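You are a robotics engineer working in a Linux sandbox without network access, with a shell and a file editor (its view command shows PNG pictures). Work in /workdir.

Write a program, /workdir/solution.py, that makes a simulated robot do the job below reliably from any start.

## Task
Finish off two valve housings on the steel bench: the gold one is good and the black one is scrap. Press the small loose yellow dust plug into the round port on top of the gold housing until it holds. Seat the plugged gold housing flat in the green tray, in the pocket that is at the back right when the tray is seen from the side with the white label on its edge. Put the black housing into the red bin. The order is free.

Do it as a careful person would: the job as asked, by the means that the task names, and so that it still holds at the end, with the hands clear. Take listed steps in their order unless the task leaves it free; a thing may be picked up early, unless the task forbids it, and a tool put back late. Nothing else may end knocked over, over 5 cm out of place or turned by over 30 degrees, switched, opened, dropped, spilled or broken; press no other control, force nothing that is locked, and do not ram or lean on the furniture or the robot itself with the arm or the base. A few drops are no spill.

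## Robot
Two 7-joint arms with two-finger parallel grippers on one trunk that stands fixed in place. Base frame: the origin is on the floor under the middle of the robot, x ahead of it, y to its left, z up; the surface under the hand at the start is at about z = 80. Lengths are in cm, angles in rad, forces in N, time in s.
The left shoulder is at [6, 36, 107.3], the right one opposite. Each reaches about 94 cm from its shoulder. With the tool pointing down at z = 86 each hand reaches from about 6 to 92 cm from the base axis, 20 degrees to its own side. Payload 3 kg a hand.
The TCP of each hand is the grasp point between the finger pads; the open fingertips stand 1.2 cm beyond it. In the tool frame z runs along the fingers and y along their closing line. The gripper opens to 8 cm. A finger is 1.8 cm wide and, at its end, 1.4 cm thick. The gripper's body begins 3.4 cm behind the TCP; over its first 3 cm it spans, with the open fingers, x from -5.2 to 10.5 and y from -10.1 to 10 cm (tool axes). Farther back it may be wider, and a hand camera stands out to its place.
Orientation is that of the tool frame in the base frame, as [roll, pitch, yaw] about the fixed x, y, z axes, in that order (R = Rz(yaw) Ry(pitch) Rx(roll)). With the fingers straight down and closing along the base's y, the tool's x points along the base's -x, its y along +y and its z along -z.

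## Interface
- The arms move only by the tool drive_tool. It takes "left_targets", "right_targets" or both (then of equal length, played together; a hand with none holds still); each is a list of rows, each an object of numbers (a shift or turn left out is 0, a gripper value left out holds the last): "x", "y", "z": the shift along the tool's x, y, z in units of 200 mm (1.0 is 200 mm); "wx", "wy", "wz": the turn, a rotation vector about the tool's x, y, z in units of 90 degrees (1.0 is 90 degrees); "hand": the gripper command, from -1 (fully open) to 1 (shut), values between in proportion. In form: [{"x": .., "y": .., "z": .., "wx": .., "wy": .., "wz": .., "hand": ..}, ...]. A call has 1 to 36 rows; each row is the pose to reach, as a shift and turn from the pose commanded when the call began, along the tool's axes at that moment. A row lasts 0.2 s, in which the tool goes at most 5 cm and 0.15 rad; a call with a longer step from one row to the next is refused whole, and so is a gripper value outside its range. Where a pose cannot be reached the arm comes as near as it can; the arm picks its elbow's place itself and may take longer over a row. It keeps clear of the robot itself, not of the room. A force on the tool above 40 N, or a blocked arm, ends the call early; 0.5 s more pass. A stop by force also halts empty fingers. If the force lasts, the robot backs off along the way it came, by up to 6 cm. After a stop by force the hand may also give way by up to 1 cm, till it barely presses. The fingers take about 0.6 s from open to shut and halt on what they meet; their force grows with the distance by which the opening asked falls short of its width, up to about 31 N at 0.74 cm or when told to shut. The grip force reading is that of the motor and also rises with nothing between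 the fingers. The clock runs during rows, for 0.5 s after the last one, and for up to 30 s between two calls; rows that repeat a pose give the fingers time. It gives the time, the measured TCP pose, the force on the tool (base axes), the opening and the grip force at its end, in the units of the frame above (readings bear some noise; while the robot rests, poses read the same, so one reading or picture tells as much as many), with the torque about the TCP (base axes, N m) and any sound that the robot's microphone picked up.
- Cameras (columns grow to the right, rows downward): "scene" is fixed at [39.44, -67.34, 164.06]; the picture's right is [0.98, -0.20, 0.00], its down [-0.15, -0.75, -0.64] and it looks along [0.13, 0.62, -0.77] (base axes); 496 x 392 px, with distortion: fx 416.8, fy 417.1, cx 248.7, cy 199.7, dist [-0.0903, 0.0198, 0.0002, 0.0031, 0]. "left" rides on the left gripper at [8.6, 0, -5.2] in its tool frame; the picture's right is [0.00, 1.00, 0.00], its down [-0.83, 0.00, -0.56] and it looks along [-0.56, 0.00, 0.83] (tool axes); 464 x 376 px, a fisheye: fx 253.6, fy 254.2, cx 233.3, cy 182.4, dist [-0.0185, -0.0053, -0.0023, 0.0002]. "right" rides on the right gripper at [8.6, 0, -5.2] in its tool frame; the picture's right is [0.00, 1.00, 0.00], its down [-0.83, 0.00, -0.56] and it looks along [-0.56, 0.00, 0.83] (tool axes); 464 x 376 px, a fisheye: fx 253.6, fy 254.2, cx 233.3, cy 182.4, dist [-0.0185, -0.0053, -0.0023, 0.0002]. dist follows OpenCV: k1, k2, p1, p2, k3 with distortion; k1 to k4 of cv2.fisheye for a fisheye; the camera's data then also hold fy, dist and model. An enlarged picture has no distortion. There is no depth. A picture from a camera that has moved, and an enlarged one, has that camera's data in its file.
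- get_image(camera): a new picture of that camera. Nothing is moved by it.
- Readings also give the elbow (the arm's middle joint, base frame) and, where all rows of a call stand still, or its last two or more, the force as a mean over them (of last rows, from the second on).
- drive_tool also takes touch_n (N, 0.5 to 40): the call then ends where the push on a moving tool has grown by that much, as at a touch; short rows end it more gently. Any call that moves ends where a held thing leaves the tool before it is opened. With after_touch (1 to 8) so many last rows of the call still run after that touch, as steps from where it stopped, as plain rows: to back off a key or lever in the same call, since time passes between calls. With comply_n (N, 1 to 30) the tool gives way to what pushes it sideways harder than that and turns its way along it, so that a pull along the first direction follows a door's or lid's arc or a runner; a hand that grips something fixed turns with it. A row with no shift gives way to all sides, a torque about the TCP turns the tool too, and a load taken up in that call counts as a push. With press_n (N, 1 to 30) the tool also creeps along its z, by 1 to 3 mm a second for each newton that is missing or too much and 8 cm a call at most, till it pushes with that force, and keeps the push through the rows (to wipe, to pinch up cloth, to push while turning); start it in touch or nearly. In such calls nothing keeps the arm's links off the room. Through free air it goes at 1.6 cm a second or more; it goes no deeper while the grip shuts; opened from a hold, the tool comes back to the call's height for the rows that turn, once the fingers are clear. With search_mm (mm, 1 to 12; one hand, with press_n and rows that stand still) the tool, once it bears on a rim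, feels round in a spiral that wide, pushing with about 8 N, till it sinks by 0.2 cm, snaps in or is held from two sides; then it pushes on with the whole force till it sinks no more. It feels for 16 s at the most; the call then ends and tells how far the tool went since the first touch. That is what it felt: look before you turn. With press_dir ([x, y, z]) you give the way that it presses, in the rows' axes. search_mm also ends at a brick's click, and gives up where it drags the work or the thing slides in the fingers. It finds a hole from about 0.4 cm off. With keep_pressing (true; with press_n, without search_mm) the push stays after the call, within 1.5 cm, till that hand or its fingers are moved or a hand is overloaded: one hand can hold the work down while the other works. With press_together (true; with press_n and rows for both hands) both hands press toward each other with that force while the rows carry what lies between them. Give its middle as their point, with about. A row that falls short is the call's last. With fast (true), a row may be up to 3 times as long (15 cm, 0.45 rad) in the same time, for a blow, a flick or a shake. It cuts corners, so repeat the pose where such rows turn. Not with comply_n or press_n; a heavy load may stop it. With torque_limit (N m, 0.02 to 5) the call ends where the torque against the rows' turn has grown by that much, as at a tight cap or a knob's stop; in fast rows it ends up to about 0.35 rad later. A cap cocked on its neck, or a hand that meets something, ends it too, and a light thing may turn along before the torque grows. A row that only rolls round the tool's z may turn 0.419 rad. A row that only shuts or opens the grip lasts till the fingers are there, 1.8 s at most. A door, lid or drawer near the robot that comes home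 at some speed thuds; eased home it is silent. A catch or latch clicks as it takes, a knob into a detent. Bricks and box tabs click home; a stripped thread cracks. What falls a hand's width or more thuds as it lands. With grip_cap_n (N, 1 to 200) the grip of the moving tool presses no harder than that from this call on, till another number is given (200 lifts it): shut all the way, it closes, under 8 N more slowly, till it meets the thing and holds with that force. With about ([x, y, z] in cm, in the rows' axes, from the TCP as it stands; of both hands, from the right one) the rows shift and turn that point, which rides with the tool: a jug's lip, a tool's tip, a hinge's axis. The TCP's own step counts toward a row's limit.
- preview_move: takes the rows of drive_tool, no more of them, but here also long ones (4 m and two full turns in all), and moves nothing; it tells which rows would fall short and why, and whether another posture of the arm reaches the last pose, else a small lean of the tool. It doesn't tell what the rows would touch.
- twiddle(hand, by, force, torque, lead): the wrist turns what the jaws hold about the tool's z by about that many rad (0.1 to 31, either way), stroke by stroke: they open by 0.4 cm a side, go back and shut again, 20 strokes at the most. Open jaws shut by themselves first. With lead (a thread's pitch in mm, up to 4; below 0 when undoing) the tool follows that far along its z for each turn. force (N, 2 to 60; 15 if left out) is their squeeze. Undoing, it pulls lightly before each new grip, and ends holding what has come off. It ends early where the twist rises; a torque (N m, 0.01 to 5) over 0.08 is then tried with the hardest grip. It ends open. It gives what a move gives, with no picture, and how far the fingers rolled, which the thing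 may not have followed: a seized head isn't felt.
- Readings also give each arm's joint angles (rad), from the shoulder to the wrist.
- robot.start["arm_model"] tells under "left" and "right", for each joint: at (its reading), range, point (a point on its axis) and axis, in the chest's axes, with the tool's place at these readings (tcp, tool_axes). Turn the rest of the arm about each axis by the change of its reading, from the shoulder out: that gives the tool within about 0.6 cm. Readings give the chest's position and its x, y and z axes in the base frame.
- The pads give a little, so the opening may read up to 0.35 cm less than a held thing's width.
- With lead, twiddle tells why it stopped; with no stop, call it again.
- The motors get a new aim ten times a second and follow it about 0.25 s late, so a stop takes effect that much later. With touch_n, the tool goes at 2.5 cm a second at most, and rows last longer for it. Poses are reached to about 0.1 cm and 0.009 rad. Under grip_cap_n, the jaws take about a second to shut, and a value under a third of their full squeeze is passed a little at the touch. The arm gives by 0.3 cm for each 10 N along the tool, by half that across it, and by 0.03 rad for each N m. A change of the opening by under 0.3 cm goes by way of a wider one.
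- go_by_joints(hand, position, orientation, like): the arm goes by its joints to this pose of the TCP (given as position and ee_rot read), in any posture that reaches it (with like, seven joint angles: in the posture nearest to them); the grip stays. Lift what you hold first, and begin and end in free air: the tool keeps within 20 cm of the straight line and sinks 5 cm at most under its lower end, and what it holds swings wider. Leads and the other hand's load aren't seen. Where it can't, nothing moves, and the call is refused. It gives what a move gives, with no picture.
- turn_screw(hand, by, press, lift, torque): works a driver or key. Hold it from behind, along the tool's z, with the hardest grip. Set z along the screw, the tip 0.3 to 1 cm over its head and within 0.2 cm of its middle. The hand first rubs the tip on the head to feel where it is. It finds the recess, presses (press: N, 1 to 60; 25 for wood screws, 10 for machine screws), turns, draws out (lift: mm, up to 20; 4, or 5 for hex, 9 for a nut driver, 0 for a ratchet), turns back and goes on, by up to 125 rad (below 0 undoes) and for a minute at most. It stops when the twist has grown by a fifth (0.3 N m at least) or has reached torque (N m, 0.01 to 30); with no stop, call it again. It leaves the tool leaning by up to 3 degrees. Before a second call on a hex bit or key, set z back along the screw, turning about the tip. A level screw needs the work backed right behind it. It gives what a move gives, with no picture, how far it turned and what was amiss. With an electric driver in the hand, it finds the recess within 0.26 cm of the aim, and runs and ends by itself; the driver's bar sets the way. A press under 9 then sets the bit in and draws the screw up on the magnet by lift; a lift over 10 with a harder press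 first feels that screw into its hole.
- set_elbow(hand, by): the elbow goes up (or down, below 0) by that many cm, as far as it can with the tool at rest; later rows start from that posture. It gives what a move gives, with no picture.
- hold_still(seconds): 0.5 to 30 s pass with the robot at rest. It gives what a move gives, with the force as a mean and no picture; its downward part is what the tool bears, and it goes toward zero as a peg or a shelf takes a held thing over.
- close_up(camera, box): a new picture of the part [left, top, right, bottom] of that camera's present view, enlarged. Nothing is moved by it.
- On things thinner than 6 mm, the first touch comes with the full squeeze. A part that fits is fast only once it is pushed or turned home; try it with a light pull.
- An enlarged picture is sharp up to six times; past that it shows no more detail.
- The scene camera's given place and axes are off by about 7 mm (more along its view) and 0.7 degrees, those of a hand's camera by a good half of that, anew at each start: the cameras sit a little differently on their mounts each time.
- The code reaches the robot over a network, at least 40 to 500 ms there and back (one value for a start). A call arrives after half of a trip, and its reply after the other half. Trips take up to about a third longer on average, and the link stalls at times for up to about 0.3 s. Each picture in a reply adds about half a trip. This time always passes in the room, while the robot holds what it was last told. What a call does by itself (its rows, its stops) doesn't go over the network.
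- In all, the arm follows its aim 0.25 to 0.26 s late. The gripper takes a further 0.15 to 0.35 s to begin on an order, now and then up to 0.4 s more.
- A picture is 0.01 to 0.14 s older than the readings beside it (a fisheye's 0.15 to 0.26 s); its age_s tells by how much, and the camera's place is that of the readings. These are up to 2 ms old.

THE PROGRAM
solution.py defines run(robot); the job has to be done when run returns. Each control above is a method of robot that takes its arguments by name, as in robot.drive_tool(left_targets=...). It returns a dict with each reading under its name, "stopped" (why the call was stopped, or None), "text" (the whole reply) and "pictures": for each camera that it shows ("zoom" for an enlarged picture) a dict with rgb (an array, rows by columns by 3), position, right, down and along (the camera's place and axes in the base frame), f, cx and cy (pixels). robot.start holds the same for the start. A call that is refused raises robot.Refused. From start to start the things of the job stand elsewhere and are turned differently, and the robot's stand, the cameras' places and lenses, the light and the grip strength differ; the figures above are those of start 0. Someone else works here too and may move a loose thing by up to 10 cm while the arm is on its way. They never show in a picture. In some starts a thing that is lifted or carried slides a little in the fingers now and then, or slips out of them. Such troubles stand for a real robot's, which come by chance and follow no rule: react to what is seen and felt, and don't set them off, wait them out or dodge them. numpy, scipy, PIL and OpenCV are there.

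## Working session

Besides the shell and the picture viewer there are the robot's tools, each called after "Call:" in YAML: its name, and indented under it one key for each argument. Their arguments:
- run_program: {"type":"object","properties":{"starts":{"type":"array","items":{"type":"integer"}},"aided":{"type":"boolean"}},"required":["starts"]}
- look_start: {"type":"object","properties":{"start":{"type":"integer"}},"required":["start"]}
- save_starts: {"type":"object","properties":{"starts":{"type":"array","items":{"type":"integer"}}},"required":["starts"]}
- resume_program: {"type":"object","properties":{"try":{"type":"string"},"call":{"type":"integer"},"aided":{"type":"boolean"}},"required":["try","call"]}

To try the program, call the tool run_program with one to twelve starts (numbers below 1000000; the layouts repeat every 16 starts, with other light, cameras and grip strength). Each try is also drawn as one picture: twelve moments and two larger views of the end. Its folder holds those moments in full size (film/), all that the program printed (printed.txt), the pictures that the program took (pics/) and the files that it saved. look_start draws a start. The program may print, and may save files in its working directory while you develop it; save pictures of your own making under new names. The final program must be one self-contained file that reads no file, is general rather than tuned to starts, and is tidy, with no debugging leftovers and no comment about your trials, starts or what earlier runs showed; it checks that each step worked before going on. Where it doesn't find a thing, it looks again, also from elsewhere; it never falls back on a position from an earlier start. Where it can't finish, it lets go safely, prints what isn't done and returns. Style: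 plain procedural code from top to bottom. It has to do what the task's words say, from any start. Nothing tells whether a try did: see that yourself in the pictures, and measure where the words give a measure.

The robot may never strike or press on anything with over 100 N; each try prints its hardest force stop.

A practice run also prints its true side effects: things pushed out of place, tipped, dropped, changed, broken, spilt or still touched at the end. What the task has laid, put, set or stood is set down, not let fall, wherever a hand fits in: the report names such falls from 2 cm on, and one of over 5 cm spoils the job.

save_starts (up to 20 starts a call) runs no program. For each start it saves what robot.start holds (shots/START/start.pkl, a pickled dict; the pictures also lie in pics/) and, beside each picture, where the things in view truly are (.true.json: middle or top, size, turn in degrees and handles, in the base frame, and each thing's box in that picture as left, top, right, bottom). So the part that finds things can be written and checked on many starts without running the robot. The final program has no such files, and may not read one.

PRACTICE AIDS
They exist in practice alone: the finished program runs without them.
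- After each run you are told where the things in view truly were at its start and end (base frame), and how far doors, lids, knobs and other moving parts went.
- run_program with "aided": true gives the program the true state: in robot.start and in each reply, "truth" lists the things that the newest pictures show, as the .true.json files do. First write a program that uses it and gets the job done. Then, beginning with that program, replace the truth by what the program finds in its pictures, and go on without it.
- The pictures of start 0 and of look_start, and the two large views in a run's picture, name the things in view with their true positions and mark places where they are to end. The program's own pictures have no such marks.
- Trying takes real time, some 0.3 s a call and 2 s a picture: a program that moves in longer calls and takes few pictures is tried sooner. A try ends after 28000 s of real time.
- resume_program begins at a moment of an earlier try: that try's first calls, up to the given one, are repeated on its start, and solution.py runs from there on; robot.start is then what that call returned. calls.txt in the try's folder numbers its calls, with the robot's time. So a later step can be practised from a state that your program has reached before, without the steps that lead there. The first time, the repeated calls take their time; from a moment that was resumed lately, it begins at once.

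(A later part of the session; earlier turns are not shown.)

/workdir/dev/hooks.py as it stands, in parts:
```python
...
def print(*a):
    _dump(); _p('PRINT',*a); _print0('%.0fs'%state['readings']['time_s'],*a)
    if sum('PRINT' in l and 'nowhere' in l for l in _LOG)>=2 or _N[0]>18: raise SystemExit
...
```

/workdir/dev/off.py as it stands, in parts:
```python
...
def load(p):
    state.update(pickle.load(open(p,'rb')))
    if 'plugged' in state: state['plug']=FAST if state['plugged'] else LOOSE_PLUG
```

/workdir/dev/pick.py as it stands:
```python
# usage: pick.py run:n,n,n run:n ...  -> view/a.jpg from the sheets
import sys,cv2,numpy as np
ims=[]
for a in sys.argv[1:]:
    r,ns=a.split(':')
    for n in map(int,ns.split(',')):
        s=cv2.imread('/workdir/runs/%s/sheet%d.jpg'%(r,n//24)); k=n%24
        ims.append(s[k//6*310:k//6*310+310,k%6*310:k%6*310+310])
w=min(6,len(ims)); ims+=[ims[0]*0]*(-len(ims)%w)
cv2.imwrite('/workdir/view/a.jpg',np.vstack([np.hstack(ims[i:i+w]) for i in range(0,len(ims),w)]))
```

```bash
cd /workdir; sed -n 960,1471p dev/main.py
```

```text
    raise RuntimeError(f"the {name} is nowhere to be seen")


def confirm(hand, name, reach=0.7):
    """Measures a known thing again if it is in sight; tells how far it is off, or None if it isn't there."""
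    before = state["known"][name]
    view = close_view(hand, corners(name, before), reach)
    if in_sight(view, name, before) < 0.15:
        return 0.0
    play = 1.5 * norm(before[:3, 3] - eye(view)) / view["f"]     # holds still what the view tells little about
    freedom = (play, play, *RESTING[2:5], play / np.abs(np.vstack(shape(name))).max())
    pose, score = fit(name, before, [view], freedom, reach, least_seen=0.08)
    if score < 0.62:
        return None
    state["known"][name] = pose
    return norm(corners(name, pose) - corners(name, before), axis=1).max()


def map_clutter(views):
    """Heights of whatever else stands on the bench: the space that shows one and the same colour in all views."""
    levels = state["bench"] + np.arange(1, 22, 1.5)
    points = map_points(levels, 8)
    seen = np.array([~hidden(view, points) for view in views])
    rgb = np.array([colours_at(view, points) * ~crossed(obstacles(), eye(view), points, margin=1.0)[:, None]
                    for view in views])
    hues = seen[..., None] * (rgb - rgb.mean(axis=2, keepdims=True)) / (rgb.max(axis=2, keepdims=True) + 20)
    shared = (hues * hues.sum(axis=0)).sum(axis=2) / (norm(hues.sum(axis=0), axis=1) + 1e-9)
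    alike = (shared > 0.15) & (shared > 0.8 * norm(hues, axis=2))
    solid = (alike.sum(axis=0) >= 3) & ~(seen & ~alike).any(axis=0)
    heights = (solid.reshape(MAP_CELLS[0] // 8, -1, len(levels)) * (levels + 0.75)).max(axis=2)
    state["clutter"] = np.kron(heights, np.ones((8, 8))).astype(np.float32)


def survey(robot):
    """Takes the first look round: colour cast, the things of the job, and what else stands in the way."""
    views = []
    for hand in SIDE:
        picture = robot.start["pictures"][hand]
        steel = picture["rgb"][20:150, 80:380].reshape(-1, 3).astype(np.float32)
        steel = steel[(steel.max(axis=1) < 240) & (steel.min(axis=1) > 0.6 * steel.max(axis=1) + 10)]
        state["white"][hand] = np.median(steel / steel.mean(axis=1, keepdims=True), axis=0)
        state["lens"][hand], state["aim"][hand] = make_view(hand, picture), tool(hand)
        views.append(state["lens"][hand])
    for hand in ("right", "left"):
        move(hand, LOOKOUTS[hand][0])
        state["posture"][hand] = joints(hand)
    for hand in SIDE:
        views.append(wide_view(hand))
    for name in ("bin", "tray"):
        attempt(f"find the {name}", find, name)
    for name in (GOLD, BLACK, "plug"):
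        spot(THINGS[name]["hand"], name)
    state["sites"] = [pose[:2, 3] for pose in state["known"].values()]
    map_clutter(views)


# ---------------------------------------------------------------- gripping and letting go

def pinch(place, yaw, tilt):
    """The tool pose whose fingertips' middle is at this place."""
    return hand_pose(place, yaw, tilt) @ shift(0, 0, -FINGERTIP)


def lying_frame(name):
    """A known thing's pose with its axes renamed so that z is the most upward one, and its size along them."""
    pose = state["known"][name]
    if name == "plug":
        pose = pose @ turn("z", azimuth(pose[2]))
    up = int(np.argmax(np.abs(pose[2, :3])))
    x, z = np.eye(3)[(up + 1) % 3], np.eye(3)[up] * np.sign(pose[2, up])
    axes = np.column_stack([x, np.cross(z, x), z])
    return pose @ frame(rotation=axes), np.abs(axes.T @ THINGS[name]["size"])


def free_grips(name):
    """The grips that the hand can take on a known thing, cheapest first, as (cost, grip); new ones are preferred.

    A grip gives the thing's pose in the tool frame, its width between the fingers, and their opening before.
    """
    hand, ground, options = THINGS[name]["hand"], terrain(name), []
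    base, sizes = lying_frame(name)
    for yaw in range(0, 360, 30 if sizes[0] == sizes[1] else 90):
        length, size, height = sizes[[1, 0, 2]] if yaw % 180 == 90 else sizes
        for opening, narrow in ((min(8.0, size + 2.4), 0), (size + 1.2, 1.0)):
            tips = box_skin(fingers(opening))
            for tilt, end, deep in itertools.product(TILTS, (0, -1, 1), (0,) if name == "plug" else (0, 1)):
                slant = np.radians(abs(tilt))
                depth = 1.07 + 0.45 * deep - 0.9 * np.sin(slant)
                place = (end * max(length / 2 - 1.1, 0.9 * np.cos(slant) - 0.24), 0, height / 2 - depth)
                goal = base @ turn("z", yaw) @ pinch(place, 0, tilt)
                cost = awkwardness(hand, goal, tips, ground) + staleness(goal)
                if cost < np.inf:
                    cost += narrow + 0.6 * abs(end) + abs(tilt) / 20 + 0.8 * abs(deep - (abs(tilt) > 30))
                    grip = dict(name=name, pose=inv(goal) @ state["known"][name], size=size, opening=opening)
                    options.append((cost + turning(hand, tool(hand), goal) / 300, grip))
    return sorted(options, key=lambda option: option[0])


def choose_grip(name, goals):
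    """The free grip that best serves one of the tool poses which goals(grip, ground) offers; None if none does.

    The grip's home is the pose that the thing has at that goal.
    """
    hand, ground, chosen = THINGS[name]["hand"], terrain(name), (np.inf, None)
    for cost, grip in free_grips(name):
        if cost < chosen[0]:
            further, goal = best(goals(grip, ground))
            if further < np.inf:
                way = [lifted(pose, 3) for pose in (state["known"][name] @ inv(grip["pose"]), goal)]
                further += turning(hand, *way) / 200 + 0.5 * sum(strain(hand, pose) == np.inf
                                                                 for pose in between(hand, way, 6, 15))
                chosen = best([chosen, (cost + further, dict(grip, home=goal @ grip["pose"]))])
    return chosen[1]


def grasp(name, goals):
    """Grips a known thing so that it can be taken to one of its goals; False if no grip is free."""
    hand = THINGS[name]["hand"]
    grip = choose_grip(name, goals)
    if grip is None:
        return False
    guide = GOLD if name == "plug" and state["plug"] == IN_PORT else name
    on_guide = inv(state["known"][guide]) @ state["known"][name]
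    approach = on_guide @ inv(grip["pose"])
    state["tried"] += [state["known"][guide] @ approach, grip["home"] @ inv(grip["pose"])]
    set_opening(hand, grip["opening"])
    travel(hand, lifted(state["known"][guide] @ approach, 4.5))
    off = confirm(hand, guide)
    if off is None or off > 1.0:
        raise RuntimeError(f"the {guide} is no longer where it was seen")
    move(hand, lifted(state["known"][guide] @ approach, 3.5))
    descend(hand, lifted(state["known"][guide] @ approach, 0.3))
    if (confirm(hand, guide, 0.4) or 0) > 0.5:
        raise RuntimeError(f"the {guide} is no longer where it was seen")
    settle(hand, state["known"][guide] @ approach)
    set_opening(hand, grip["size"] + 0.7)
    squeeze(hand, LIGHT_GRIP if name == "plug" else FULL_GRIP)
    if abs(width(hand) - grip["size"]) > 0.45:
        raise RuntimeError(f"the fingers closed to {width(hand):.1f} cm, not on the {name}")
    origin = state["known"][guide] @ on_guide
    pose = inv(tool(hand)) @ origin
    pose[1, 3] = grip["pose"][1, 3]
    state["held"][hand] = dict(grip, pose=pose, origin=origin)
    state["last seen"][name] = state["known"].pop(name)[:3, 3]
    return True


def measure_load(hand):
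    """Measures where the held thing now sits between the pads, if enough of it is in sight."""
    held = state["held"][hand]
    name, pose = held["name"], tool(hand) @ held["pose"]
    view = close_view(hand, corners(name, pose), 0.8)
    if in_sight(view, name, pose) < 0.15:
        return
    pose, score = fit(name, pose, [view], BETWEEN_PADS, 0.8, axes=view["tool"][:3, :3], least_seen=0.08)
    if score < 0.55:
        raise RuntimeError(f"the {name} is not where it was in the fingers")
    held["pose"] = inv(view["tool"]) @ pose


def release(hand, height=5):
    """Opens the fingers, notes where the thing was left, and lifts the hand off it."""
    held, state["held"][hand] = state["held"][hand], None
    set_opening(hand, min(8, width(hand) + 1.6))
    if held:
        state["known"][held["name"]] = tool(hand) @ held["pose"]
    rise(hand, height)


def set_down(hand, pose):
    """Takes the held thing to this pose, lowers it until it touches, and lets it go."""
    goal = pose @ inv(state["held"][hand]["pose"])
    travel(hand, lifted(goal, 2.5))
    feel(hand, lifted(goal, -1.0), 0.2)
    release(hand)


# ---------------------------------------------------------------- things that lie badly

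def free_places(name):
    """Places on the bench between the things of the job, as (cost, place); those with room round them are cheap."""
    heights, now = terrain(name)[..., 1] - state["bench"], state["known"][name][:3, 3]
    low, tall = (distance_transform_edt(heights < limit) * MAP_CELL for limit in (0.2, 5))
    cramped = np.maximum(0, 10 - low) + np.maximum(0, 20 - tall) / 2
    hull = cv2.convexHull(np.array(state["sites"] + [now[:2]], np.float32))
    return [(cramped[tuple(cells(place))] + norm(place - now) / 15, place)
            for place in map_points(state["bench"], 8) if cv2.pointPolygonTest(hull, tuple(place[:2]), True) > 2.5]


def outlook(name, pose, ground):
    """Cost of leaving a thing so. A plug that can't stand should lie where a steep grip gets at its head."""
    if name == "plug" and lean(pose) > 6:
        steep = pinch(pose[:3, 3], azimuth(-pose[:3, 2]), -32)
        return 6 + abs(lean(pose) - 94) / 5 + awkwardness("left", steep, box_skin(fingers(3.6)), ground)
    return (min(lean(pose), 180 - lean(pose)) if name == BLACK else lean(pose)) / 5


def bench_goals(grip, ground, place):
    """Tool poses that set the held thing on the bench at this place."""
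    name, options = grip["name"], []
    hand, tips = THINGS[name]["hand"], box_skin(fingers(grip["size"] + 1.6))
    for offset, tilt in itertools.product(range(-120, 121, 40), TILTS):
        pose = hand_pose((0, 0, 0), middle_yaw(hand, place) + offset, tilt) @ grip["pose"]
        pose[:3, 3] = 0
        pose[:3, 3] = *place[:2], rest_height(name, pose)
        goal = pose @ inv(grip["pose"])
        cost = awkwardness(hand, goal, tips, ground, 0.15) + staleness(goal)
        options.append((cost + outlook(name, pose, ground) if cost < np.inf else cost, goal))
    return options


def drag_clear(name, place):
    """Draws a thing toward a free place with the shut fingertips on its top."""
    hand, ground, tips, options = THINGS[name]["hand"], terrain(name), box_skin(fingers(0)), []
    base, sizes = lying_frame(name)
    way = (place - base[:3, 3]) * (1, 1, 0)
    way = unit(way) * min(norm(way), 7)
    for x, y, yaw, tilt in itertools.product((0, -1, 1), (0, -1, 1), range(0, 360, 15), TILTS[::2]):
        point = apply(base, np.r_[np.maximum(sizes[:2] / 2 - 0.9, 0) * (x, y), sizes[2] / 2])
        start = pinch(point, yaw, tilt) @ shift(0.9 * np.sign(tilt), 0, 0)
        cost = max(awkwardness(hand, shift(*(share * way)) @ start, tips, ground) for share in (0, 0.5, 1))
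        options.append((cost + staleness(start) + abs(tilt) / 20 + 0.5 * (abs(x) + abs(y)), start))
    start = cheapest(options, f"the {name} lies where the hand can't get at it")
    state["tried"].append(start)
    travel(hand, lifted(start, 4))
    set_opening(hand, 0)
    if not feel(hand, lifted(start, -0.6), 0.3):
        raise RuntimeError(f"the {name} is no longer where it was seen")
    goal = shift(*way) @ tool(hand)
    drive(hand, steps(hand, [goal], 0.5, 3.0), press_n=6, press_dir=(-goal[2, :3]).tolist())
    state["aim"][hand] = tool(hand)
    rise(hand, 5)


def put_right(name):
    """Brings a thing that lies badly to a free place on the bench, in as useful a pose as one grip can."""
    hand, state["shifted"] = THINGS[name]["hand"], name
    place = cheapest(free_places(name), "there is no free place on the bench")
    if grasp(name, lambda grip, ground: bench_goals(grip, ground, place)):
        rise(hand, LIFT)
        set_down(hand, state["held"][hand]["home"])
    else:
        drag_clear(name, place)


# ---------------------------------------------------------------- the black housing

def bin_goals(grip, ground):
    """The lowest tool poses in the bin. The hand is wider than the bin, so a wall goes between it and its camera."""
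    pose, options = state["known"]["bin"], []
    load = apply(grip["pose"], box_skin(HOUSING))
    tips = np.vstack([box_skin(fingers(min(8, grip["size"] + 1.6))), load])
    for yaw, side in ((0, -1), (180, 1)):
        goal = pose @ hand_pose((side * 3.3, -2.4, BIN_RIM - 8.3), yaw, 12)
        gap = apply(goal, load)[:, 2].min() - pose[2, 3] - BIN_FLOOR
        touching = lifted(goal, max(0, -gap))
        fall = (goal @ grip["pose"])[2, 3] + max(0, -gap) - pose[2, 3] - BIN_FLOOR - 1.05
        cost = strain("right", lifted(touching, 14.5)) + 2 * max(0, gap + 0.2) + fall
        clear = headroom("right", lifted(touching, 0.5), tips, ground)[0] > 0
        options.append((cost + strain("right", touching) if clear else np.inf, touching))
    return options


def bin_holds_housing():
    """Looks down into the bin for a dark patch that isn't red."""
    place = state["known"]["bin"][:3, 3]
    goal = view_pose("right", place, coordinates("right", tool("right"))[3], 34, 30, skip="bin")
    travel("right", LOOKOUTS["right"][0] if goal is None else goal)
    if confirm("right", "bin", 1.5) is None:
        del state["known"]["bin"]
        raise RuntimeError("the bin is no longer where it was seen")
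    view = wide_view("right")
    points = apply(state["known"]["bin"], grid(np.arange(-6, 6, 0.25), np.arange(-10, 10, 0.25), [BIN_FLOOR + 1]))
    pixels = project(view, points[~hidden(view, points, "bin")])
    dark = (sample(tint(view, "black"), pixels) > 0.8) & (sample(tint(view, "red"), pixels) < 0.6)
    return dark.sum() * 0.25 ** 2 > 1.5


def scrap_housing():
    """Sets the black housing down in the bin; tells whether it is there."""
    if "bin" not in state["known"]:
        find("bin")
    if BLACK not in state["known"] and bin_holds_housing():
        return True
    find(BLACK)
    find("bin")
    if (np.abs(apply(inv(state["known"]["bin"]), state["known"][BLACK][:3, 3])) < (6, 10, BIN_RIM)).all():
        return True
    if not grasp(BLACK, bin_goals):
        put_right(BLACK)
        return False
    rise("right", LIFT)
    held = state["held"]["right"]
    in_bin = inv(state["known"]["bin"]) @ held["home"] @ inv(held["pose"])
    for _ in range(3):
        travel("right", lifted(state["known"]["bin"] @ in_bin, 14.5))
        off = confirm("right", "bin", 1.5)
        if off is not None and off < 1.5:
            break
        if off is None and spot("right", "bin") is None:
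            raise RuntimeError("the bin is no longer where it was seen")
    else:
        raise RuntimeError("the bin does not stay where it was seen")
    goal = state["known"]["bin"] @ in_bin
    settle("right", lifted(goal, 14), 0.25)
    lowest = lifted(goal, state["known"]["bin"][2, 3] + BIN_RIM - 8.3 - goal[2, 3])
    if not feel("right", lifted(goal, 1.5)):
        feel("right", lowest, 0.15)
    if tool("right")[2, 3] > goal[2, 3] + 4:
        rise("right", 4)
        raise RuntimeError("the hand met something on its way into the bin")
    release("right", 13)
    del state["known"][BLACK]
    return bin_holds_housing()


# ---------------------------------------------------------------- the plug

def port_goals(grip, ground):
    """Tool poses that hold the plug home in the port; the camera should see most of the housing before the plug."""
    housing, tips, options = state["known"][GOLD], box_skin(fingers(grip["size"] + 1.6)), []
    for spin in range(0, 360, 20):
        goal = housing @ PLUG_SEAT @ turn("z", spin) @ inv(grip["pose"])
        cost = awkwardness("left", goal, tips, ground, 0.15) + staleness(goal)
        options.append((cost + 1.5 * max(0, -goal[:3, 0] @ housing[:3, 0]), goal))
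    return options


def look_for_plug_in_port():
    """Looks across the gold housing from low down, where a plug in its port shows beyond its outline."""
    pose, votes = state["known"][GOLD], []
    points = apply(pose @ PLUG_SEAT, grid(*[np.linspace(-0.3, 0.3, 3)] * 2, np.linspace(0.2, 0.8, 3)))
    yaws = azimuth(pose[:3, 0]) + np.array([-115, -65, 65, 115, -90, 90])
    middle = middle_yaw("left", pose[:3, 3])
    for offset in sorted(wrapped(yaws - middle), key=abs):
        goal = view_pose("left", pose[:3, 3], middle + offset, -25, 18, skip=GOLD)
        if goal is None:
            continue
        travel("left", goal)
        view = close_view("left", points, 2.0)
        free = ~hidden(view, points, GOLD) & ~crossed(placed(pose, HOUSING), eye(view), points, margin=0.12)
        if free.sum() >= 5:
            votes.append(np.median(sample(tint(view, "yellow"), project(view, points[free]))) > 0.45)
        if votes.count(False) == 2:
            state["plug"] = LOOSE_PLUG
            return
        if votes.count(True) == 2:
            state["plug"] = FAST if state["plug"] == FAST else IN_PORT
            return


def plug_holds():
    """A light pull on the gripped plug: if it holds, the housing rises with it."""
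    confirm("left", GOLD, 0.4)
    pose, start = state["known"][GOLD], tool("left")
    move("left", lifted(start, 0.7))
    risen, score = fit(GOLD, lifted(pose, 0.35), [close_view("left", corners(GOLD, pose))],
                       (0.03, 0.03, 1, 0.05, 0.05, 0.01), 0.7, least_seen=0.1)
    if score < 0.5 or (risen @ PLUG_SEAT)[2, 3] - (pose @ PLUG_SEAT)[2, 3] < 0.35:
        state["plug"] = LOOSE_PLUG
        return False
    state["plug"] = FAST
    feel("left", lifted(start, -0.15), 0.12)
    release("left")
    del state["known"]["plug"]
    return True


def press_plug():
    """Presses the loose plug into the port of the gold housing until it holds."""
    find(GOLD)
    if lean(state["known"][GOLD]) > 4:
        return put_right(GOLD)
    if state["plug"] == IN_PORT or "plug" not in state["known"]:
        look_for_plug_in_port()
    if state["plug"] == IN_PORT:
        state["known"]["plug"] = state["known"][GOLD] @ PLUG_SEAT
    else:
        find("plug")
    if not grasp("plug", port_goals):
        beside = norm(state["known"]["plug"][:3, 3] - state["known"][GOLD][:3, 3]) < 6
        order = [name for name in ((GOLD, "plug") if beside else ("plug", GOLD)) if name != state["shifted"]]
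        return put_right(order[0])
    held, forces = state["held"]["left"], [16, 22, 28]
    home = inv(state["known"][GOLD]) @ held["home"]
    if state["plug"] == IN_PORT:
        squeeze("left", FULL_GRIP)
        if plug_holds():
            return
        squeeze("left", LIGHT_GRIP)
    rise("left", LIFT)
    measure_load("left")
    for _ in range(6):
        travel("left", lifted(state["known"][GOLD] @ home @ inv(held["pose"]), PLUG_STEM + 1.7))
        off = confirm("left", GOLD)
        if off is None:
            raise RuntimeError("the gold housing is no longer where it was seen")
        if off > 1.0:
            continue
        measure_load("left")
        goal = state["known"][GOLD] @ home @ inv(held["pose"])
        move("left", lifted(goal, PLUG_STEM + 1.2))
        settle("left", lifted(goal, PLUG_STEM + 0.3), 0.08)
        call("drive_tool", left_targets=[{}] * 5, press_n=forces[0], search_mm=3, grip_cap_n=FULL_GRIP,
             press_dir=(-goal[2, :3]).tolist())
        state["aim"]["left"] = tool("left")
        check_hold("left")
        if plug_holds():
            return
        squeeze("left", LIGHT_GRIP)
        rise("left", 1.5)
        forces = forces[1:] or forces
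    raise RuntimeError("the plug does not hold in the port")


# ---------------------------------------------------------------- the gold housing

def pocket_goals(grip, ground):
    """The two tool poses that seat the housing in its pocket."""
    tips = box_skin(fingers(min(8, grip["size"] + 1.6)))
    goals = [state["known"]["tray"] @ SEAT @ turn("z", yaw) @ inv(grip["pose"]) for yaw in (0, 180)]
    return [(awkwardness("left", goal, tips, ground, 0.1), goal) for goal in goals]


def is_seated():
    local = inv(state["known"]["tray"] @ SEAT) @ state["known"][GOLD]
    return (np.abs(local[:3, 3]) < (0.6, 0.6, 0.3)).all() and lean(local) < 4.5 and abs(local[0, 0]) > 0.98


def seat_housing():
    """True if the plugged gold housing is seen to sit in the back right pocket; else takes it there."""
    find("tray")
    find(GOLD)
    if is_seated():
        look_for_plug_in_port()
        return state["plug"] == FAST
    if not grasp(GOLD, pocket_goals):
        put_right(GOLD)
        return False
    rise("left", LIFT)
    held = state["held"]["left"]
    home = inv(state["known"]["tray"]) @ held["home"]
    for _ in range(4):
        travel("left", lifted(state["known"]["tray"] @ home @ inv(held["pose"]), 2.0))
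        off = confirm("left", "tray")
        if off is None:
            raise RuntimeError("the tray is no longer where it was seen")
        measure_load("left")
        goal = state["known"]["tray"] @ home @ inv(held["pose"])
        settle("left", lifted(goal, 1.3))
        feel("left", lifted(goal, -0.5), 0.15)
        if tool("left")[2, 3] < goal[2, 3] + 0.4:
            break
        move("left", lifted(goal, 2.0))
    else:
        raise RuntimeError("the gold housing does not go into its pocket")
    release("left")
    return False


# ---------------------------------------------------------------- the job

def attempt(text, action, *arguments):
    """Gives what the action gives, or prints why it failed and gives None."""
    try:
        return action(*arguments)
    except (RuntimeError, state["robot"].Refused) as trouble:
        print(f"Could not {text} this time: {trouble}")
        return None


def let_go(hand):
    """After a failure: sets a held thing back where it came from, or else straight down, and lifts the hand."""
    held = state["held"][hand]
    if held:
        attempt("set the load back", set_down, hand, held["origin"])
    if state["held"][hand]:
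        attempt("lower the load", feel, hand, lifted(tool(hand), state["bench"] - tool(hand)[2, 3]))
    if state["held"][hand] or width(hand) < 0.5 or tool(hand)[2, 3] < state["bench"] + 6:
        attempt("lift the hand", release, hand)


def try_step(hand, text, step):
    attempt("park the other hand", park, OTHER[hand])
    done = attempt(text, step)
    if done is None:
        let_go(hand)
    return bool(done)


def run(robot):
    state.update(robot=robot, readings=dict(robot.start), aim={}, posture={}, white={}, lens={}, calibrated=set(),
                 held={hand: None for hand in SIDE}, mount={hand: np.zeros(6) for hand in SIDE},
                 known={}, filled=[], sites=[], tried=[], shifted=None, plug=LOOSE_PLUG, bench=80.0,
                 clutter=np.zeros(MAP_CELLS, np.float32))
    state["last seen"] = {}
    scrap, plug, seat = ("put the black housing into the bin", "press the plug into the gold housing",
                         "seat the gold housing in the tray")
    scrapped = seated = False
    attempt("look round", survey, robot)
    for tries in (8, 3):
        for _ in range(tries):
            scrapped = scrapped or try_step("right", scrap, scrap_housing)
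        for _ in range(2 * tries):
            if state["plug"] != FAST:
                try_step("left", plug, press_plug)
            elif not seated:
                seated = try_step("left", seat, seat_housing)
    for hand in SIDE:
        attempt("park a hand", park, hand)
    todo = [text for text, done in ((scrap, scrapped), (plug, state["plug"] == FAST), (seat, seated)) if not done]
    print("Not done: " + "; ".join(todo) if todo else "The job is done.")
```

```bash
cd /workdir; cat dev/hooks.py; cat dev/lg.sh dev/sum.sh dev/off.py
```

```text
# ======== development hooks (not in the final program) ========
import pickle as _pickle, time as _time, os as _os, inspect as _inspect
_LOG=[]; _N=[0]; _SHOTS=[]; _CASES=[]
def _p(*a):
    _LOG.append('%5.0f '%state['readings'].get('time_s',0)+' '.join(str(x) for x in a))
def _l(v,n=2): return '['+' '.join('%g'%x for x in np.round(v,n)+0)+']'
def _fmt(T):
    return '%s%s'%(_l(T[:3,3]),_l(Rotation.from_matrix(T[:3,:3]).as_euler('ZYX',degrees=True),0))
def _draw(view,name,pose,text):
    im=np.clip(view['rgb'],0,255).astype(np.uint8).copy()
    pts,_=outline(view,shape(name),pose); W=apply(pose,pts); hid=hidden(view,W,name)
    for u,h in zip(project(view,W),hid):
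        if abs(u).max()<2000: cv2.circle(im,(int(u[0]*16),int(u[1]*16)),14,(255,0,255) if h else (0,255,255),-1,cv2.LINE_AA,4)
    cv2.putText(im,'%d %s'%(len(_SHOTS),text),(3,22),0,0.8,(255,255,255),4); cv2.putText(im,'%d %s'%(len(_SHOTS),text),(3,22),0,0.8,(0,0,0),2)
    _SHOTS.append(cv2.resize(im,(310,310),interpolation=cv2.INTER_AREA))
def _true(name,pose):
    t=state.get('truth') or []
    key={'gold housing':'valve housing','black housing':'valve housing','plug':'dust plug','tray':'part tray','bin':'reject bin'}[name]
    c=[x for x in t if x['name']==key and 'centre' in x]
    return min(c,key=lambda x:norm(np.array(x['centre'])-pose[:3,3])) if c else None
def _truth(name,pose):
    x=_true(name,pose)
    return 'err%s T(%s,%s)'%(_l(pose[:3,3]-x['centre'],1),x.get('yaw'),x.get('tilt')) if x else ''
_depth=[0]
_fit0,_best0,_call0=fit,best_fit,call
def _slim(v): return dict(v,rgb=np.clip(v['rgb']*state['white'][v['hand']]+.5,0,255).astype(np.uint8),tints={})
_SLIM={}
def _wrapfit(f,tag):
    def g(name,*a,**k):
        who=_inspect.stack()[1].function
        if _depth[0]==0: snap=_pickle.loads(_pickle.dumps({q:state[q] for q in ('known','held','mount','white','filled','plug','bench','calibrated')}))
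        _depth[0]+=1
        try: r=f(name,*a,**k)
        finally: _depth[0]-=1
        if _depth[0]==0:
            v=a[1][-1]
            _p('#%d'%len(_SHOTS),who,name.split()[0],_fmt(r[0]),'S%.2f'%r[1],_truth(name,r[0]),('mount %s'%_l(state['mount'][v['hand']]*[1,1,1,57.3,57.3,57.3])) if k.get('mount_too') else '',('inhand '+_fmt(inv(v['tool'])@r[0])) if 'axes' in k else '')
            _CASES.append(dict(n=len(_SHOTS),who=who,tag=tag,name=name,a0=a[0],views=[_SLIM.setdefault(id(x),(x,_slim(x)))[1] for x in a[1]],rest=a[2:],k=k,state=snap,result=r,true=_true(name,r[0]),truth=state.get('truth')))
            _draw(v,name,r[0],'%s %.2f'%(who,r[1]))
        return r
    return g
fit=_wrapfit(_fit0,'fit'); best_fit=_wrapfit(_best0,'best')
def call(control,**k):
    r=_call0(control,**k)
    h='left' if 'left_targets' in k else 'right' if 'right_targets' in k else k.get('hand','left')
    rows=k.get(h+'_targets',[])
    ex=[l for l in r['text'].split('\n') if not l.startswith(('left_','right_','chest','time_s','left joints','right joints'))]
    who=[f.function for f in _inspect.stack()[1:7] if f.function not in ('drive','move','call')][0]
    _p(' ',h[0],who,len(rows),_l(coordinates(h,tool(h)),1),'w',width(h),'F',_l(r.get(h+'_force'),0),'j',_l(r[h+'_joint angles'],1),'e%.0f'%norm(np.array(r[h+'_elbow'])-arm_joints(h,tool(h))[1]),*['!! '+e[:260] for e in ex])
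    return r
_look0=look_for_plug_in_port
def look_for_plug_in_port():
    b=state['plug']; _look0(); _p('LOOK',b,'->',state['plug'])
_print0=print
def _dump():
    _N[0]+=1
    _pickle.dump({k:v for k,v in state.items() if k!='robot'},open('state%d.pkl'%_N[0],'wb'))
def print(*a):
    _dump(); _p('PRINT',*a); _print0('%.0fs'%state['readings']['time_s'],*a)
    if sum('PRINT' in l and 'nowhere' in l for l in _LOG)>=2 or _N[0]>18: raise SystemExit
class _Spy:
    def __init__(s,r):
        s.r=r; s.start=r.start; s.Refused=r.Refused
        if not all(h in r.start['pictures'] for h in SIDE):
            s.start=dict(r.hold_still(seconds=0.5)); s.start['pictures']={h:r.get_image(camera=h)['pictures'][h] for h in SIDE}
    def __getattr__(s,n):
        def f(**k):
            r=getattr(s.r,n)(**k)
            if r.get('truth'): state['truth']=r['truth']
            return r
        return f
def _logged(_run0):
  def run(robot):
    t0=_time.time(); c0=_time.process_time()
    try: _run0(_Spy(robot))
    except SystemExit: pass
    finally:
        _p('REAL %.0f CPU %.0f'%(_time.time()-t0,_time.process_time()-c0))
        open('log.txt','w').write('\n'.join(_LOG)+'\n')
        ims=list(_SHOTS)
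        for k in range(0,len(ims),24):
            part=ims[k:k+24]
            while len(part)%6: part.append(np.zeros_like(ims[0]))
            cv2.imwrite('sheet%d.jpg'%(k//24),np.vstack([np.hstack(part[i:i+6]) for i in range(0,len(part),6)])[...,::-1])
        for c in _CASES:
            for v in c['views']:
                if v['rgb'].ndim==3: v['rgb']=cv2.imencode('.png',v['rgb'])[1].ravel()
        _pickle.dump(_CASES,open('cases.pkl','wb'))
  return run
run=_logged(run)
#!/bin/bash
# lg.sh run from to [width]: log lines between two times, without the minor moves
awk -v a=$2 -v b=$3 '$1>=a && $1<=b' /workdir/runs/$1/log.txt | grep -v "^ *[0-9]*   [lr] \(settle\|set_opening\) .*e[0-9]*$" | sed 's/ j \[[^]]*\]//; s/; the commanded pose.*//; s/stopped in row/row/; s/ (left hand)//; s/ (right hand)//; s/the force on the tool changed by as much as was asked/TOUCH/; s/ F \[[-01 ]*\]//' | cut -c1-${4:-170}
#!/bin/bash
# summary of runs
for d in /workdir/runs/$1; do echo "== $(basename $d) $(tail -1 $d/log.txt)"; grep -h "PRINT\|thud\|left the tool\|40 N\|blocked" $d/log.txt | cut -c1-170; done
import sys,pickle,numpy as np
sys.path.insert(0,'/workdir/dev')
import main as M
from main import *
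np.set_printoptions(precision=2,suppress=True,linewidth=160)
def load(p):
    state.update(pickle.load(open(p,'rb')))
    if 'plugged' in state: state['plug']=FAST if state['plugged'] else LOOSE_PLUG
```

```bash
cd /workdir/dev; cp main.py main_v2d.py; grep -n "IN_PORT\|LOOSE_PLUG\|FAST\|state\[\"plug\"\]" main.py hooks.py off.py show.py pick.py t*.py | cut -c1-170; ./lg.sh 026_start43 320 345; ./lg.sh 026_start45 195 220; ./lg.sh 026_start45 322 345
```

```text
main.py:140:LOOSE_PLUG, IN_PORT, FAST = "loose", "in the port", "fast"
main.py:220:    return PLUGGED_HOUSING if name == GOLD and state["plug"] != LOOSE_PLUG else THINGS[name]["parts"]
main.py:345:    if state["plug"] == FAST and re.search(r"heard:.*\bpop\b", reply["text"]):
main.py:346:        state["plug"] = IN_PORT
main.py:1081:    guide = GOLD if name == "plug" and state["plug"] == IN_PORT else name
main.py:1304:            state["plug"] = LOOSE_PLUG
main.py:1307:            state["plug"] = FAST if state["plug"] == FAST else IN_PORT
main.py:1319:        state["plug"] = LOOSE_PLUG
main.py:1321:    state["plug"] = FAST
main.py:1333:    if state["plug"] == IN_PORT or "plug" not in state["known"]:
main.py:1335:    if state["plug"] == IN_PORT:
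main.py:1345:    if state["plug"] == IN_PORT:
main.py:1395:        return state["plug"] == FAST
main.py:1453:                 known={}, filled=[], sites=[], tried=[], shifted=None, plug=LOOSE_PLUG, bench=80.0,
main.py:1464:            if state["plug"] != FAST:
main.py:1470:    todo = [text for text, done in ((scrap, scrapped), (plug, state["plug"] == FAST), (seat, seated)) if not done]
off.py:8:    if 'plugged' in state: state['plug']=FAST if state['plugged'] else LOOSE_PLUG
  320   l travel 10 [65.8 22.6 93.7 -29.3 -9.9 -0.4] w 8.01 e2
  320 #51 measure plug [65.97 15.2 80.79][63 86 180] S0.98 err[-0.1 -0.1 0.1] T(152.0,93)  
  334   l travel 16 [65.8 14.7 86.2 62.6 3 0.1] w 3.55 e0
  334 #52 confirm plug [66.05 15.15 80.76][62 86 -180] S1.00 err[-0.1 -0.2 0.1] T(152.0,93)  
  336   l grasp 3 [65.8 14.6 85.1 62.1 3 0.1] w 3.55 e0
  338   l feel 10 [65.8 14.7 82.9 62.1 2.9 0.1] w 3.56 e0 !! row 8: TOUCH
  338 PRINT Could not press the plug into the gold housing this time: the left hand met something on its way down
  341   l rise 4 [65.8 14.6 87.9 62.1 2.9 0.1] w 5.17 e1
  345   l travel 12 [55 10 114.1 -0.4 15.2 0.1] w 7.93 e1
  345 #53 spot gold [58.44 12.11 81.1][0 0 0] S1.00 err[-0.1 -0.1 0] T(-180.0,0)  
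  206   l travel 20 [64 2.9 87.5 -167.1 -28.2 -0.6] w 3.61 e8
  208   l travel 6 [64 1.7 86.1 -191.7 -31.9 -0.4] w 3.61 e5
  208 #34 confirm plug [62.82 2.02 80.7][169 86 180] S1.00 err[-0.2 0 0] T(-101.0,93)  
  211   l grasp 3 [64 1.7 85.1 -191.2 -31.9 -0.4] w 3.61 e5
  214   l feel 10 [64 1.6 82.4 -191.1 -31.8 -0.4] w 3.61 e5 !! row 9: TOUCH
  214 PRINT Could not press the plug into the gold housing this time: the left hand met something on its way down
  218   l rise 4 [63.9 1.7 87.5 -191.1 -31.8 -0.4] w 5.21 e5
  322   l travel 11 [59.3 15.3 93.6 -37.9 -9.9 0.1] w 8.02 e1
  322 #44 measure plug [58.16 8.17 80.73][40 86 180] S0.98 err[-0.1 0 0] T(-49.0,93)  
  335   l travel 13 [69.9 1.3 86.8 -108 -0.3 0] w 5.21 e5
  335 #45 confirm gold [69.79 1.39 81.06][72 0 0] S1.00 err[-0.1 0 0] T(72.0,0)  
  337   l grasp 3 [69.8 1.4 85.8 -107.9 -0.3 0] w 5.21 e4
  340   l feel 10 [69.8 1.4 82.8 -107.9 -0.3 0] w 5.21 e4 !! row 9: TOUCH
  340 PRINT Could not press the plug into the gold housing this time: the left hand met something on its way down
  344   l rise 4 [69.8 1.3 87.9 -107.9 -0.3 0] w 6.81 e5
```

```bash
cd /workdir; ls runs/026_start45 runs/026_start45/film | head -50; grep -n "^ *\(214\|340\) " runs/026_start45/log.txt | cut -c1-300;  grep -n "^ *338 " runs/026_start43/log.txt | cut -c1-300; python3 -c "
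import json
for s in (13,11):
    import glob
    f=sorted(glob.glob('shots/%d/pics/*scene*.true.json'%s))[0]
    for t in json.load(open(f)) if isinstance(json.load(open(f)),list) else json.load(open(f))['things']: print(s,{k:v for k,v in t.items() if k in('name','centre','size','yaw','top')})
"
```

```text
runs/026_start45:
calls.txt
cases.pkl
film
film.png
log.txt
pics
printed.txt
sheet0.jpg
sheet1.jpg
sheet2.jpg
sheet3.jpg
solution.py
state1.pkl
state2.pkl
state3.pkl
state4.pkl
state5.pkl
state6.pkl
state7.pkl
state8.pkl

runs/026_start45/film:
00_0s.png
01_23s.png
02_59s.png
03_82s.png
04_109s.png
05_160s.png
06_201s.png
07_294s.png
08_373s.png
09_499s.png
10_697s.png
11_736s.png
93:  214   l feel 10 [64 1.6 82.4 -191.1 -31.8 -0.4] w 3.61 F [0 0 -1] j [0.2 1.2 0.6 0.9 -0.4 1.7 -2.7] e5 !! stopped in row 9 (left hand): the force on the tool changed by as much as was asked; the commanded pose now lies on the row's line, as far along as the tool got
94:  214 PRINT Could not press the plug into the gold housing this time: the left hand met something on its way down
140:  340   l feel 10 [69.8 1.4 82.8 -107.9 -0.3 0] w 5.21 F [0 0 0] j [0.3 0.9 0.3 1.4 -0.3 0.9 -1.2] e4 !! stopped in row 9 (left hand): the force on the tool changed by as much as was asked; the commanded pose now lies on the row's line, as far along as the tool got
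141:  340 PRINT Could not press the plug into the gold housing this time: the left hand met something on its way down
181:  338   l feel 10 [65.8 14.7 82.9 62.1 2.9 0.1] w 3.56 F [0 0 1] j [0.3 0.6 0 1.9 0.1 0.7 1.3] e0 !! stopped in row 8 (left hand): the force on the tool changed by as much as was asked; the commanded pose now lies on the row's line, as far along as the tool got
182:  338 PRINT Could not press the plug into the gold housing this time: the left hand met something on its way down
13 {'name': 'valve housing', 'centre': [69.9, 1.4, 81.1], 'size': [6.0, 2.8, 2.2], 'yaw': 72.0}
13 {'name': 'green tray fourth pocket', 'top': [84.6, 5.2, 80.8], 'size': [6.6, 3.4], 'yaw': -92.0}
13 {'name': 'valve housing', 'centre': [63.4, -6.8, 81.1], 'size': [6.0, 2.8, 2.1], 'yaw': 71.0}
13 {'name': 'reject bin', 'top': [54.6, -25.7, 80.4], 'size': [13.6, 22.1], 'yaw': -174.0}
13 {'name': 'reject bin', 'centre': [54.6, -25.7, 86.2], 'size': [15.0, 23.5, 12.5], 'yaw': -174.0}
13 {'name': 'dust plug', 'centre': [59.0, 18.0, 81.0], 'size': [1.5, 1.5, 2.1], 'yaw': -90.0}
13 {'name': 'code reader', 'centre': [82.4, -19.9, 88.3], 'size': [9.3, 5.5, 16.6], 'yaw': -160.0}
13 {'name': 'route card', 'centre': [79.0, -37.0, 80.1], 'size': [12.7, 7.6, 0.2], 'yaw': -87.0}
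13 {'name': 'sponge', 'centre': [81.0, -9.0, 81.6]}
13 {'name': 'valve housing', 'centre': [77.5, 27.2, 81.9], 'size': [6.0, 2.8, 2.2], 'yaw': -89.0}
11 {'name': 'valve housing', 'centre': [58.8, 11.6, 81.1], 'size': [6.0, 2.8, 2.2], 'yaw': -164.0}
11 {'name': 'green tray fourth pocket', 'top': [79.6, 10.2, 80.8], 'size': [6.6, 3.4], 'yaw': -92.0}
11 {'name': 'valve housing', 'centre': [61.2, 0.9, 81.1], 'size': [6.0, 2.8, 2.1], 'yaw': -70.0}
11 {'name': 'reject bin', 'top': [52.7, -33.2, 80.4], 'size': [13.6, 22.1], 'yaw': 100.0}
11 {'name': 'code reader', 'centre': [77.4, -14.9, 88.3], 'size': [9.3, 5.5, 16.6], 'yaw': -160.0}
11 {'name': 'dust plug', 'centre': [54.0, 23.0, 81.0], 'size': [1.5, 1.5, 2.1], 'yaw': -90.0}
11 {'name': 'reject bin', 'centre': [52.7, -33.2, 86.2], 'size': [15.0, 23.5, 12.5], 'yaw': 100.0}
11 {'name': 'valve housing', 'centre': [72.5, 32.2, 81.9], 'size': [6.0, 2.8, 2.2], 'yaw': -89.0}
11 {'name': 'sponge', 'centre': [76.0, -4.0, 81.6]}
11 {'name': 'route card', 'centre': [74.0, -32.0, 80.1], 'size': [12.7, 7.6, 0.2], 'yaw': -87.0}
11 {'name': 'rubber stamp', 'centre': [85.0, -29.0, 83.9], 'size': [6.2, 3.2, 7.8], 'yaw': -86.0}
11 {'name': 'valve housing', 'centre': [72.3, 41.6, 81.9], 'size': [6.0, 2.8, 2.2], 'yaw': -89.0}
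11 {'name': 'gauge plunger', 'centre': [101.5, -5.0, 98.0]}
11 {'name': 'cell lamp switch', 'centre': [74.5, 53.2, 86.7]}
11 {'name': 'part tray', 'centre': [76.0, 37.0, 80.8], 'size': [19.0, 14.4, 1.6], 'yaw': -89.0}
11 {'name': 'dust plug', 'centre': [79.8, 20.9, 83.5], 'size': [1.5, 1.5, 2.1], 'yaw': -92.0}
```

```bash
cd /workdir; grep -h -B1 "met something on its way down" runs/02[1-6]*/log.txt | grep feel | cut -c1-130; echo; grep -c " feel " runs/02[1-6]*/log.txt | awk -F: '{s+=$2} END{print s}'; grep -n "" runs/026_start45/calls.txt | awk '$0 ~ /3(2[0-9]|3[0-9]|4[0-2])\.[0-9]/' | cut -c1-200 | tail -20
```

```text
 1095   l feel 10 [55.1 20.4 82.2 -135.2 -32.1 0] w 3.53 F [-1 0 0] j [0 0.5 0.2 2.1 0.5 1 -2.5] e2 !! stopped in row 9 (left hand
 1142   l feel 10 [55.1 20.4 82.2 -135.5 -31.8 -0.2] w 3.58 F [-1 0 -1] j [0 0.5 0.2 2.1 0.4 0.9 -2.5] e3 !! stopped in row 9 (lef
 1191   l feel 10 [55.1 20.5 82.1 -135.6 -31.8 -0.2] w 3.65 F [0 0 0] j [-0.1 0.5 0.2 2.1 0.4 0.9 -2.5] e3 !! stopped in row 9 (le
 1239   l feel 10 [55 20.4 82.2 -135.6 -32.1 0] w 3.6 F [0 0 0] j [-0.1 0.5 0.2 2.1 0.4 1 -2.5] e3 !! stopped in row 9 (left hand)
 1286   l feel 10 [55.1 20.4 82.2 -135.6 -31.9 -0.1] w 3.61 F [0 0 0] j [-0.1 0.5 0.3 2.1 0.4 0.9 -2.5] e3 !! stopped in row 9 (le
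 1334   l feel 10 [55.2 20.5 82.1 -135.7 -31.8 -0.2] w 3.52 F [0 0 1] j [-0.1 0.5 0.3 2.1 0.4 0.9 -2.5] e3 !! stopped in row 9 (le
 1381   l feel 10 [55 20.5 82 -135.5 -31.8 -0.1] w 3.49 F [0 -1 1] j [-0.1 0.5 0.3 2.1 0.4 0.9 -2.5] e3 !! stopped in row 10 (left
 1429   l feel 10 [55.1 20.4 82.3 -135.8 -32.2 -0.2] w 3.56 F [1 0 0] j [-0.1 0.5 0.3 2.1 0.4 0.9 -2.5] e3 !! stopped in row 9 (le
 1476   l feel 10 [55.1 20.4 82.2 -135.7 -32 -0.3] w 3.5 F [0 0 0] j [-0.1 0.5 0.3 2.1 0.4 0.9 -2.5] e4 !! stopped in row 9 (left 
 1525   l feel 10 [55.2 20.5 82.2 -135.7 -31.8 -0.1] w 3.49 F [0 0 0] j [-0.1 0.5 0.3 2.1 0.4 0.9 -2.5] e3 !! stopped in row 9 (le
  372   l feel 10 [70.6 -2.8 84.1 -101.5 -18 0] w 3.58 F [0 1 2] j [0.1 1 0.6 1.4 -0.2 0.8 -1.2] e8 !! stopped in row 5 (left hand
  423   l feel 10 [70.6 -2.6 83.9 -101.6 -18 -0.2] w 3.61 F [0 0 3] j [0 1 0.7 1.4 -0.4 0.8 -1.1] e10 !! stopped in row 5 (left ha
  460   l feel 10 [70.4 -2.6 83.7 -101.5 -18 0.3] w 3.5 F [-2 0 3] j [0 1.1 0.7 1.4 -0.4 0.9 -1.1] e11 !! stopped in row 6 (left h
  503   l feel 10 [70.6 -2.3 83.1 78.1 39.3 0.2] w 3.55 F [-1 0 2] j [0.2 0.9 0.3 1.4 0.6 0.8 1.3] e4 !! stopped in row 8 (left ha
  338   l feel 10 [65.8 14.7 82.9 62.1 2.9 0.1] w 3.56 F [0 0 1] j [0.3 0.6 0 1.9 0.1 0.7 1.3] e0 !! stopped in row 8 (left hand):
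  214   l feel 10 [64 1.6 82.4 -191.1 -31.8 -0.4] w 3.61 F [0 0 -1] j [0.2 1.2 0.6 0.9 -0.4 1.7 -2.7] e5 !! stopped in row 9 (left
  340   l feel 10 [69.8 1.4 82.8 -107.9 -0.3 0] w 5.21 F [0 0 0] j [0.3 0.9 0.3 1.4 -0.3 0.9 -1.2] e4 !! stopped in row 9 (left ha

462
146:146 322.4 s drive_tool
147:147 323.0 s close_up
148:148 330.9 s drive_tool
149:149 334.6 s drive_tool
150:150 335.2 s close_up
151:151 337.1 s drive_tool
152:152 340.1 s drive_tool
153:153 341.7 s drive_tool
```

```bash
cd /workdir; cat > solution.py <<'EOF'
import numpy as np
def run(robot):
    def show(tag,r):
        print(tag,r['left_position'],r['left_force'],r['left_wrist_torque'],r['stopped'])
    show('start',robot.hold_still(seconds=1))
    for rep in range(3):
        rows=[{'z':0.4*(i+1)/20} for i in range(8)]+[{'z':3.2/20}]*2
        r=robot.drive_tool(left_targets=rows,touch_n=4); show('touch4',r)
        z=r['left_position'][2]
        r=robot.drive_tool(left_targets=[{'z':-(85.8-z)/20}]*3); show('up',r)
    r=robot.drive_tool(left_targets=[{'z':2.0/20}]*3); show('down',r)
    for i in range(7):
        r=robot.drive_tool(left_targets=[{'z':0.2/20}]*5); show('step',r)
        if r['left_force'][2]>8: break
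    robot.close_up(camera='scene',box=[200,80,400,238])
    robot.drive_tool(left_targets=[{'z':-3/20}]*3)
EOF
echo ok
```

```text
ok
```

Call:
resume_program:
  try: "026_start45"
  call: 151
  aided: true

```text
start 45: the program ran to its end; ended at 371 s after 17 calls; force stops 0; side effects: none; picture: runs/027_start45/film.png
truly, at the start (base frame, cm): valve housing middle [69.9, 1.4, 81.1], turned 72.0 degrees; green tray fourth pocket top [84.6, 5.2, 80.8], turned -92.0 degrees; valve housing middle [63.4, -6.8, 81.1], turned 71.0 degrees; reject bin top [54.6, -25.7, 80.4], turned -174.0 degrees; dust plug middle [59.0, 18.0, 81.0], turned -90.0 degrees; code reader middle [82.4, -19.9, 88.3], turned -160.0 degrees; reject bin middle [54.6, -25.7, 86.2], turned -174.0 degrees; valve housing middle [77.5, 27.2, 81.9], turned -88.0 degrees; valve housing middle [77.3, 36.6, 81.9], turned -88.0 degrees; route card middle [79.0, -37.0, 80.1], turned -87.0 degrees
truly, at the end (base frame, cm): valve housing middle [69.9, 1.4, 81.1], turned 72.0 degrees; green tray fourth pocket top [84.8, 5.2, 80.8], turned -92.0 degrees; valve housing middle [56.4, -25.5, 81.8], turned -171.0 degrees; reject bin top [54.6, -25.7, 80.4], turned -174.0 degrees; dust plug middle [58.3, 8.2, 80.7], turned -49.0 degrees; part tray middle [81.3, 10.0, 80.8], turned -92.0 degrees; sponge middle [81.0, -9.0, 81.6]; valve housing middle [85.0, 14.6, 81.9], turned -92.0 degrees; dust plug middle [84.9, 15.9, 83.5], turned -92.0 degrees; code reader middle [82.4, -19.9, 88.3], turned -160.0 degrees; valve housing middle [77.5, 27.2, 81.9], turned -88.0 degrees; valve housing middle [84.7, 27.4, 81.9], turned -88.0 degrees; reject bin middle [54.6, -25.7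, 86.2], turned -174.0 degrees; part tray middle [81.0, 32.0, 80.8], turned -88.0 degrees; valve housing middle [77.3, 36.6, 81.9], turned -88.0 degrees; route card middle [79.0, -37.0, 80.1], turned -87.0 degrees
truly, parts that move: gauge plunger slides from 0 (shut) to 29 (open) mm: -0 at the start, -0 to -0 on the way, -0 at the end; tools drawer slides from 0 (shut) to 400 (open) mm: 0 at the start, 0 to 0 on the way, 0 at the end; cell lamp switch turns from 0 (shut) to 90 (open) degrees: 90 at the start, 90 to 90 on the way, 90 at the end; start button slides from 0 (shut) to 4 (open) mm: -0 at the start, -0 to -0 on the way, -0 at the end; reset button slides from 0 (shut) to 4 (open) mm: -0 at the start, -0 to -0 on the way, -0 at the end
start [69.84, 1.38, 85.75] [-0.5, -0.3, 0.0] [0.03, -0.01, 0.03] None
touch4 [69.79, 1.37, 82.82] [0.0, -0.7, 0.4] [-0.01, -0.02, -0.01] stopped in row 9 (left hand): the force on the tool changed by as much as was asked; the commanded pose now lies on the row's line, as far along as the tool got
up [69.8, 1.36, 85.85] [0.0, -0.4, 0.4] [0.0, -0.01, -0.04] None
touch4 [69.84, 1.38, 82.81] [1.2, 0.2, 0.8] [0.01, 0.0, 0.03] stopped in row 9 (left hand): the force on the tool changed by as much as was asked; the commanded pose now lies on the row's line, as far along as the tool got
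up [69.87, 1.38, 85.71] [-0.3, -0.6, 0.1] [0.03, -0.03, -0.01] None
touch4 [69.92, 1.4, 82.81] [-0.1, 0.3, 1.0] [-0.01, -0.01, 0.0] stopped in row 9 (left hand): the force on the tool changed by as much as was asked; the commanded pose now lies on the row's line, as far along as the tool got
up [69.84, 1.3, 85.87] [-0.7, 0.6, 0.1] [0.02, 0.02, 0.01] None
down [69.8, 1.43, 83.78] [0.6, 0.2, -0.6] [0.01, 0.02, -0.02] None
step [69.79, 1.46, 83.6] [-1.1, 0.1, 0.3] [-0.01, -0.03, 0.0] None
step [69.79, 1.44, 83.42] [-0.2, 0.4, -0.9] [0.0, 0.0, 0.0] None
step [69.95, 1.4, 83.2] [1.0, -0.2, -0.1] [0.01, 0.0, 0.01] None
step [69.95, 1.4, 83.03] [-0.1, -0.2, -0.4] [0.02, -0.01, -0.01] None
step [69.83, 1.34, 82.85] [0.4, 0.5, 0.6] [0.01, -0.04, -0.03] None
step [69.92, 1.33, 82.81] [-1.5, 0.1, 3.5] [0.01, -0.16, -0.02] None
step [69.96, 1.31, 82.79] [-3.2, 0.6, 6.1] [-0.04, -0.24, 0.08] None
```

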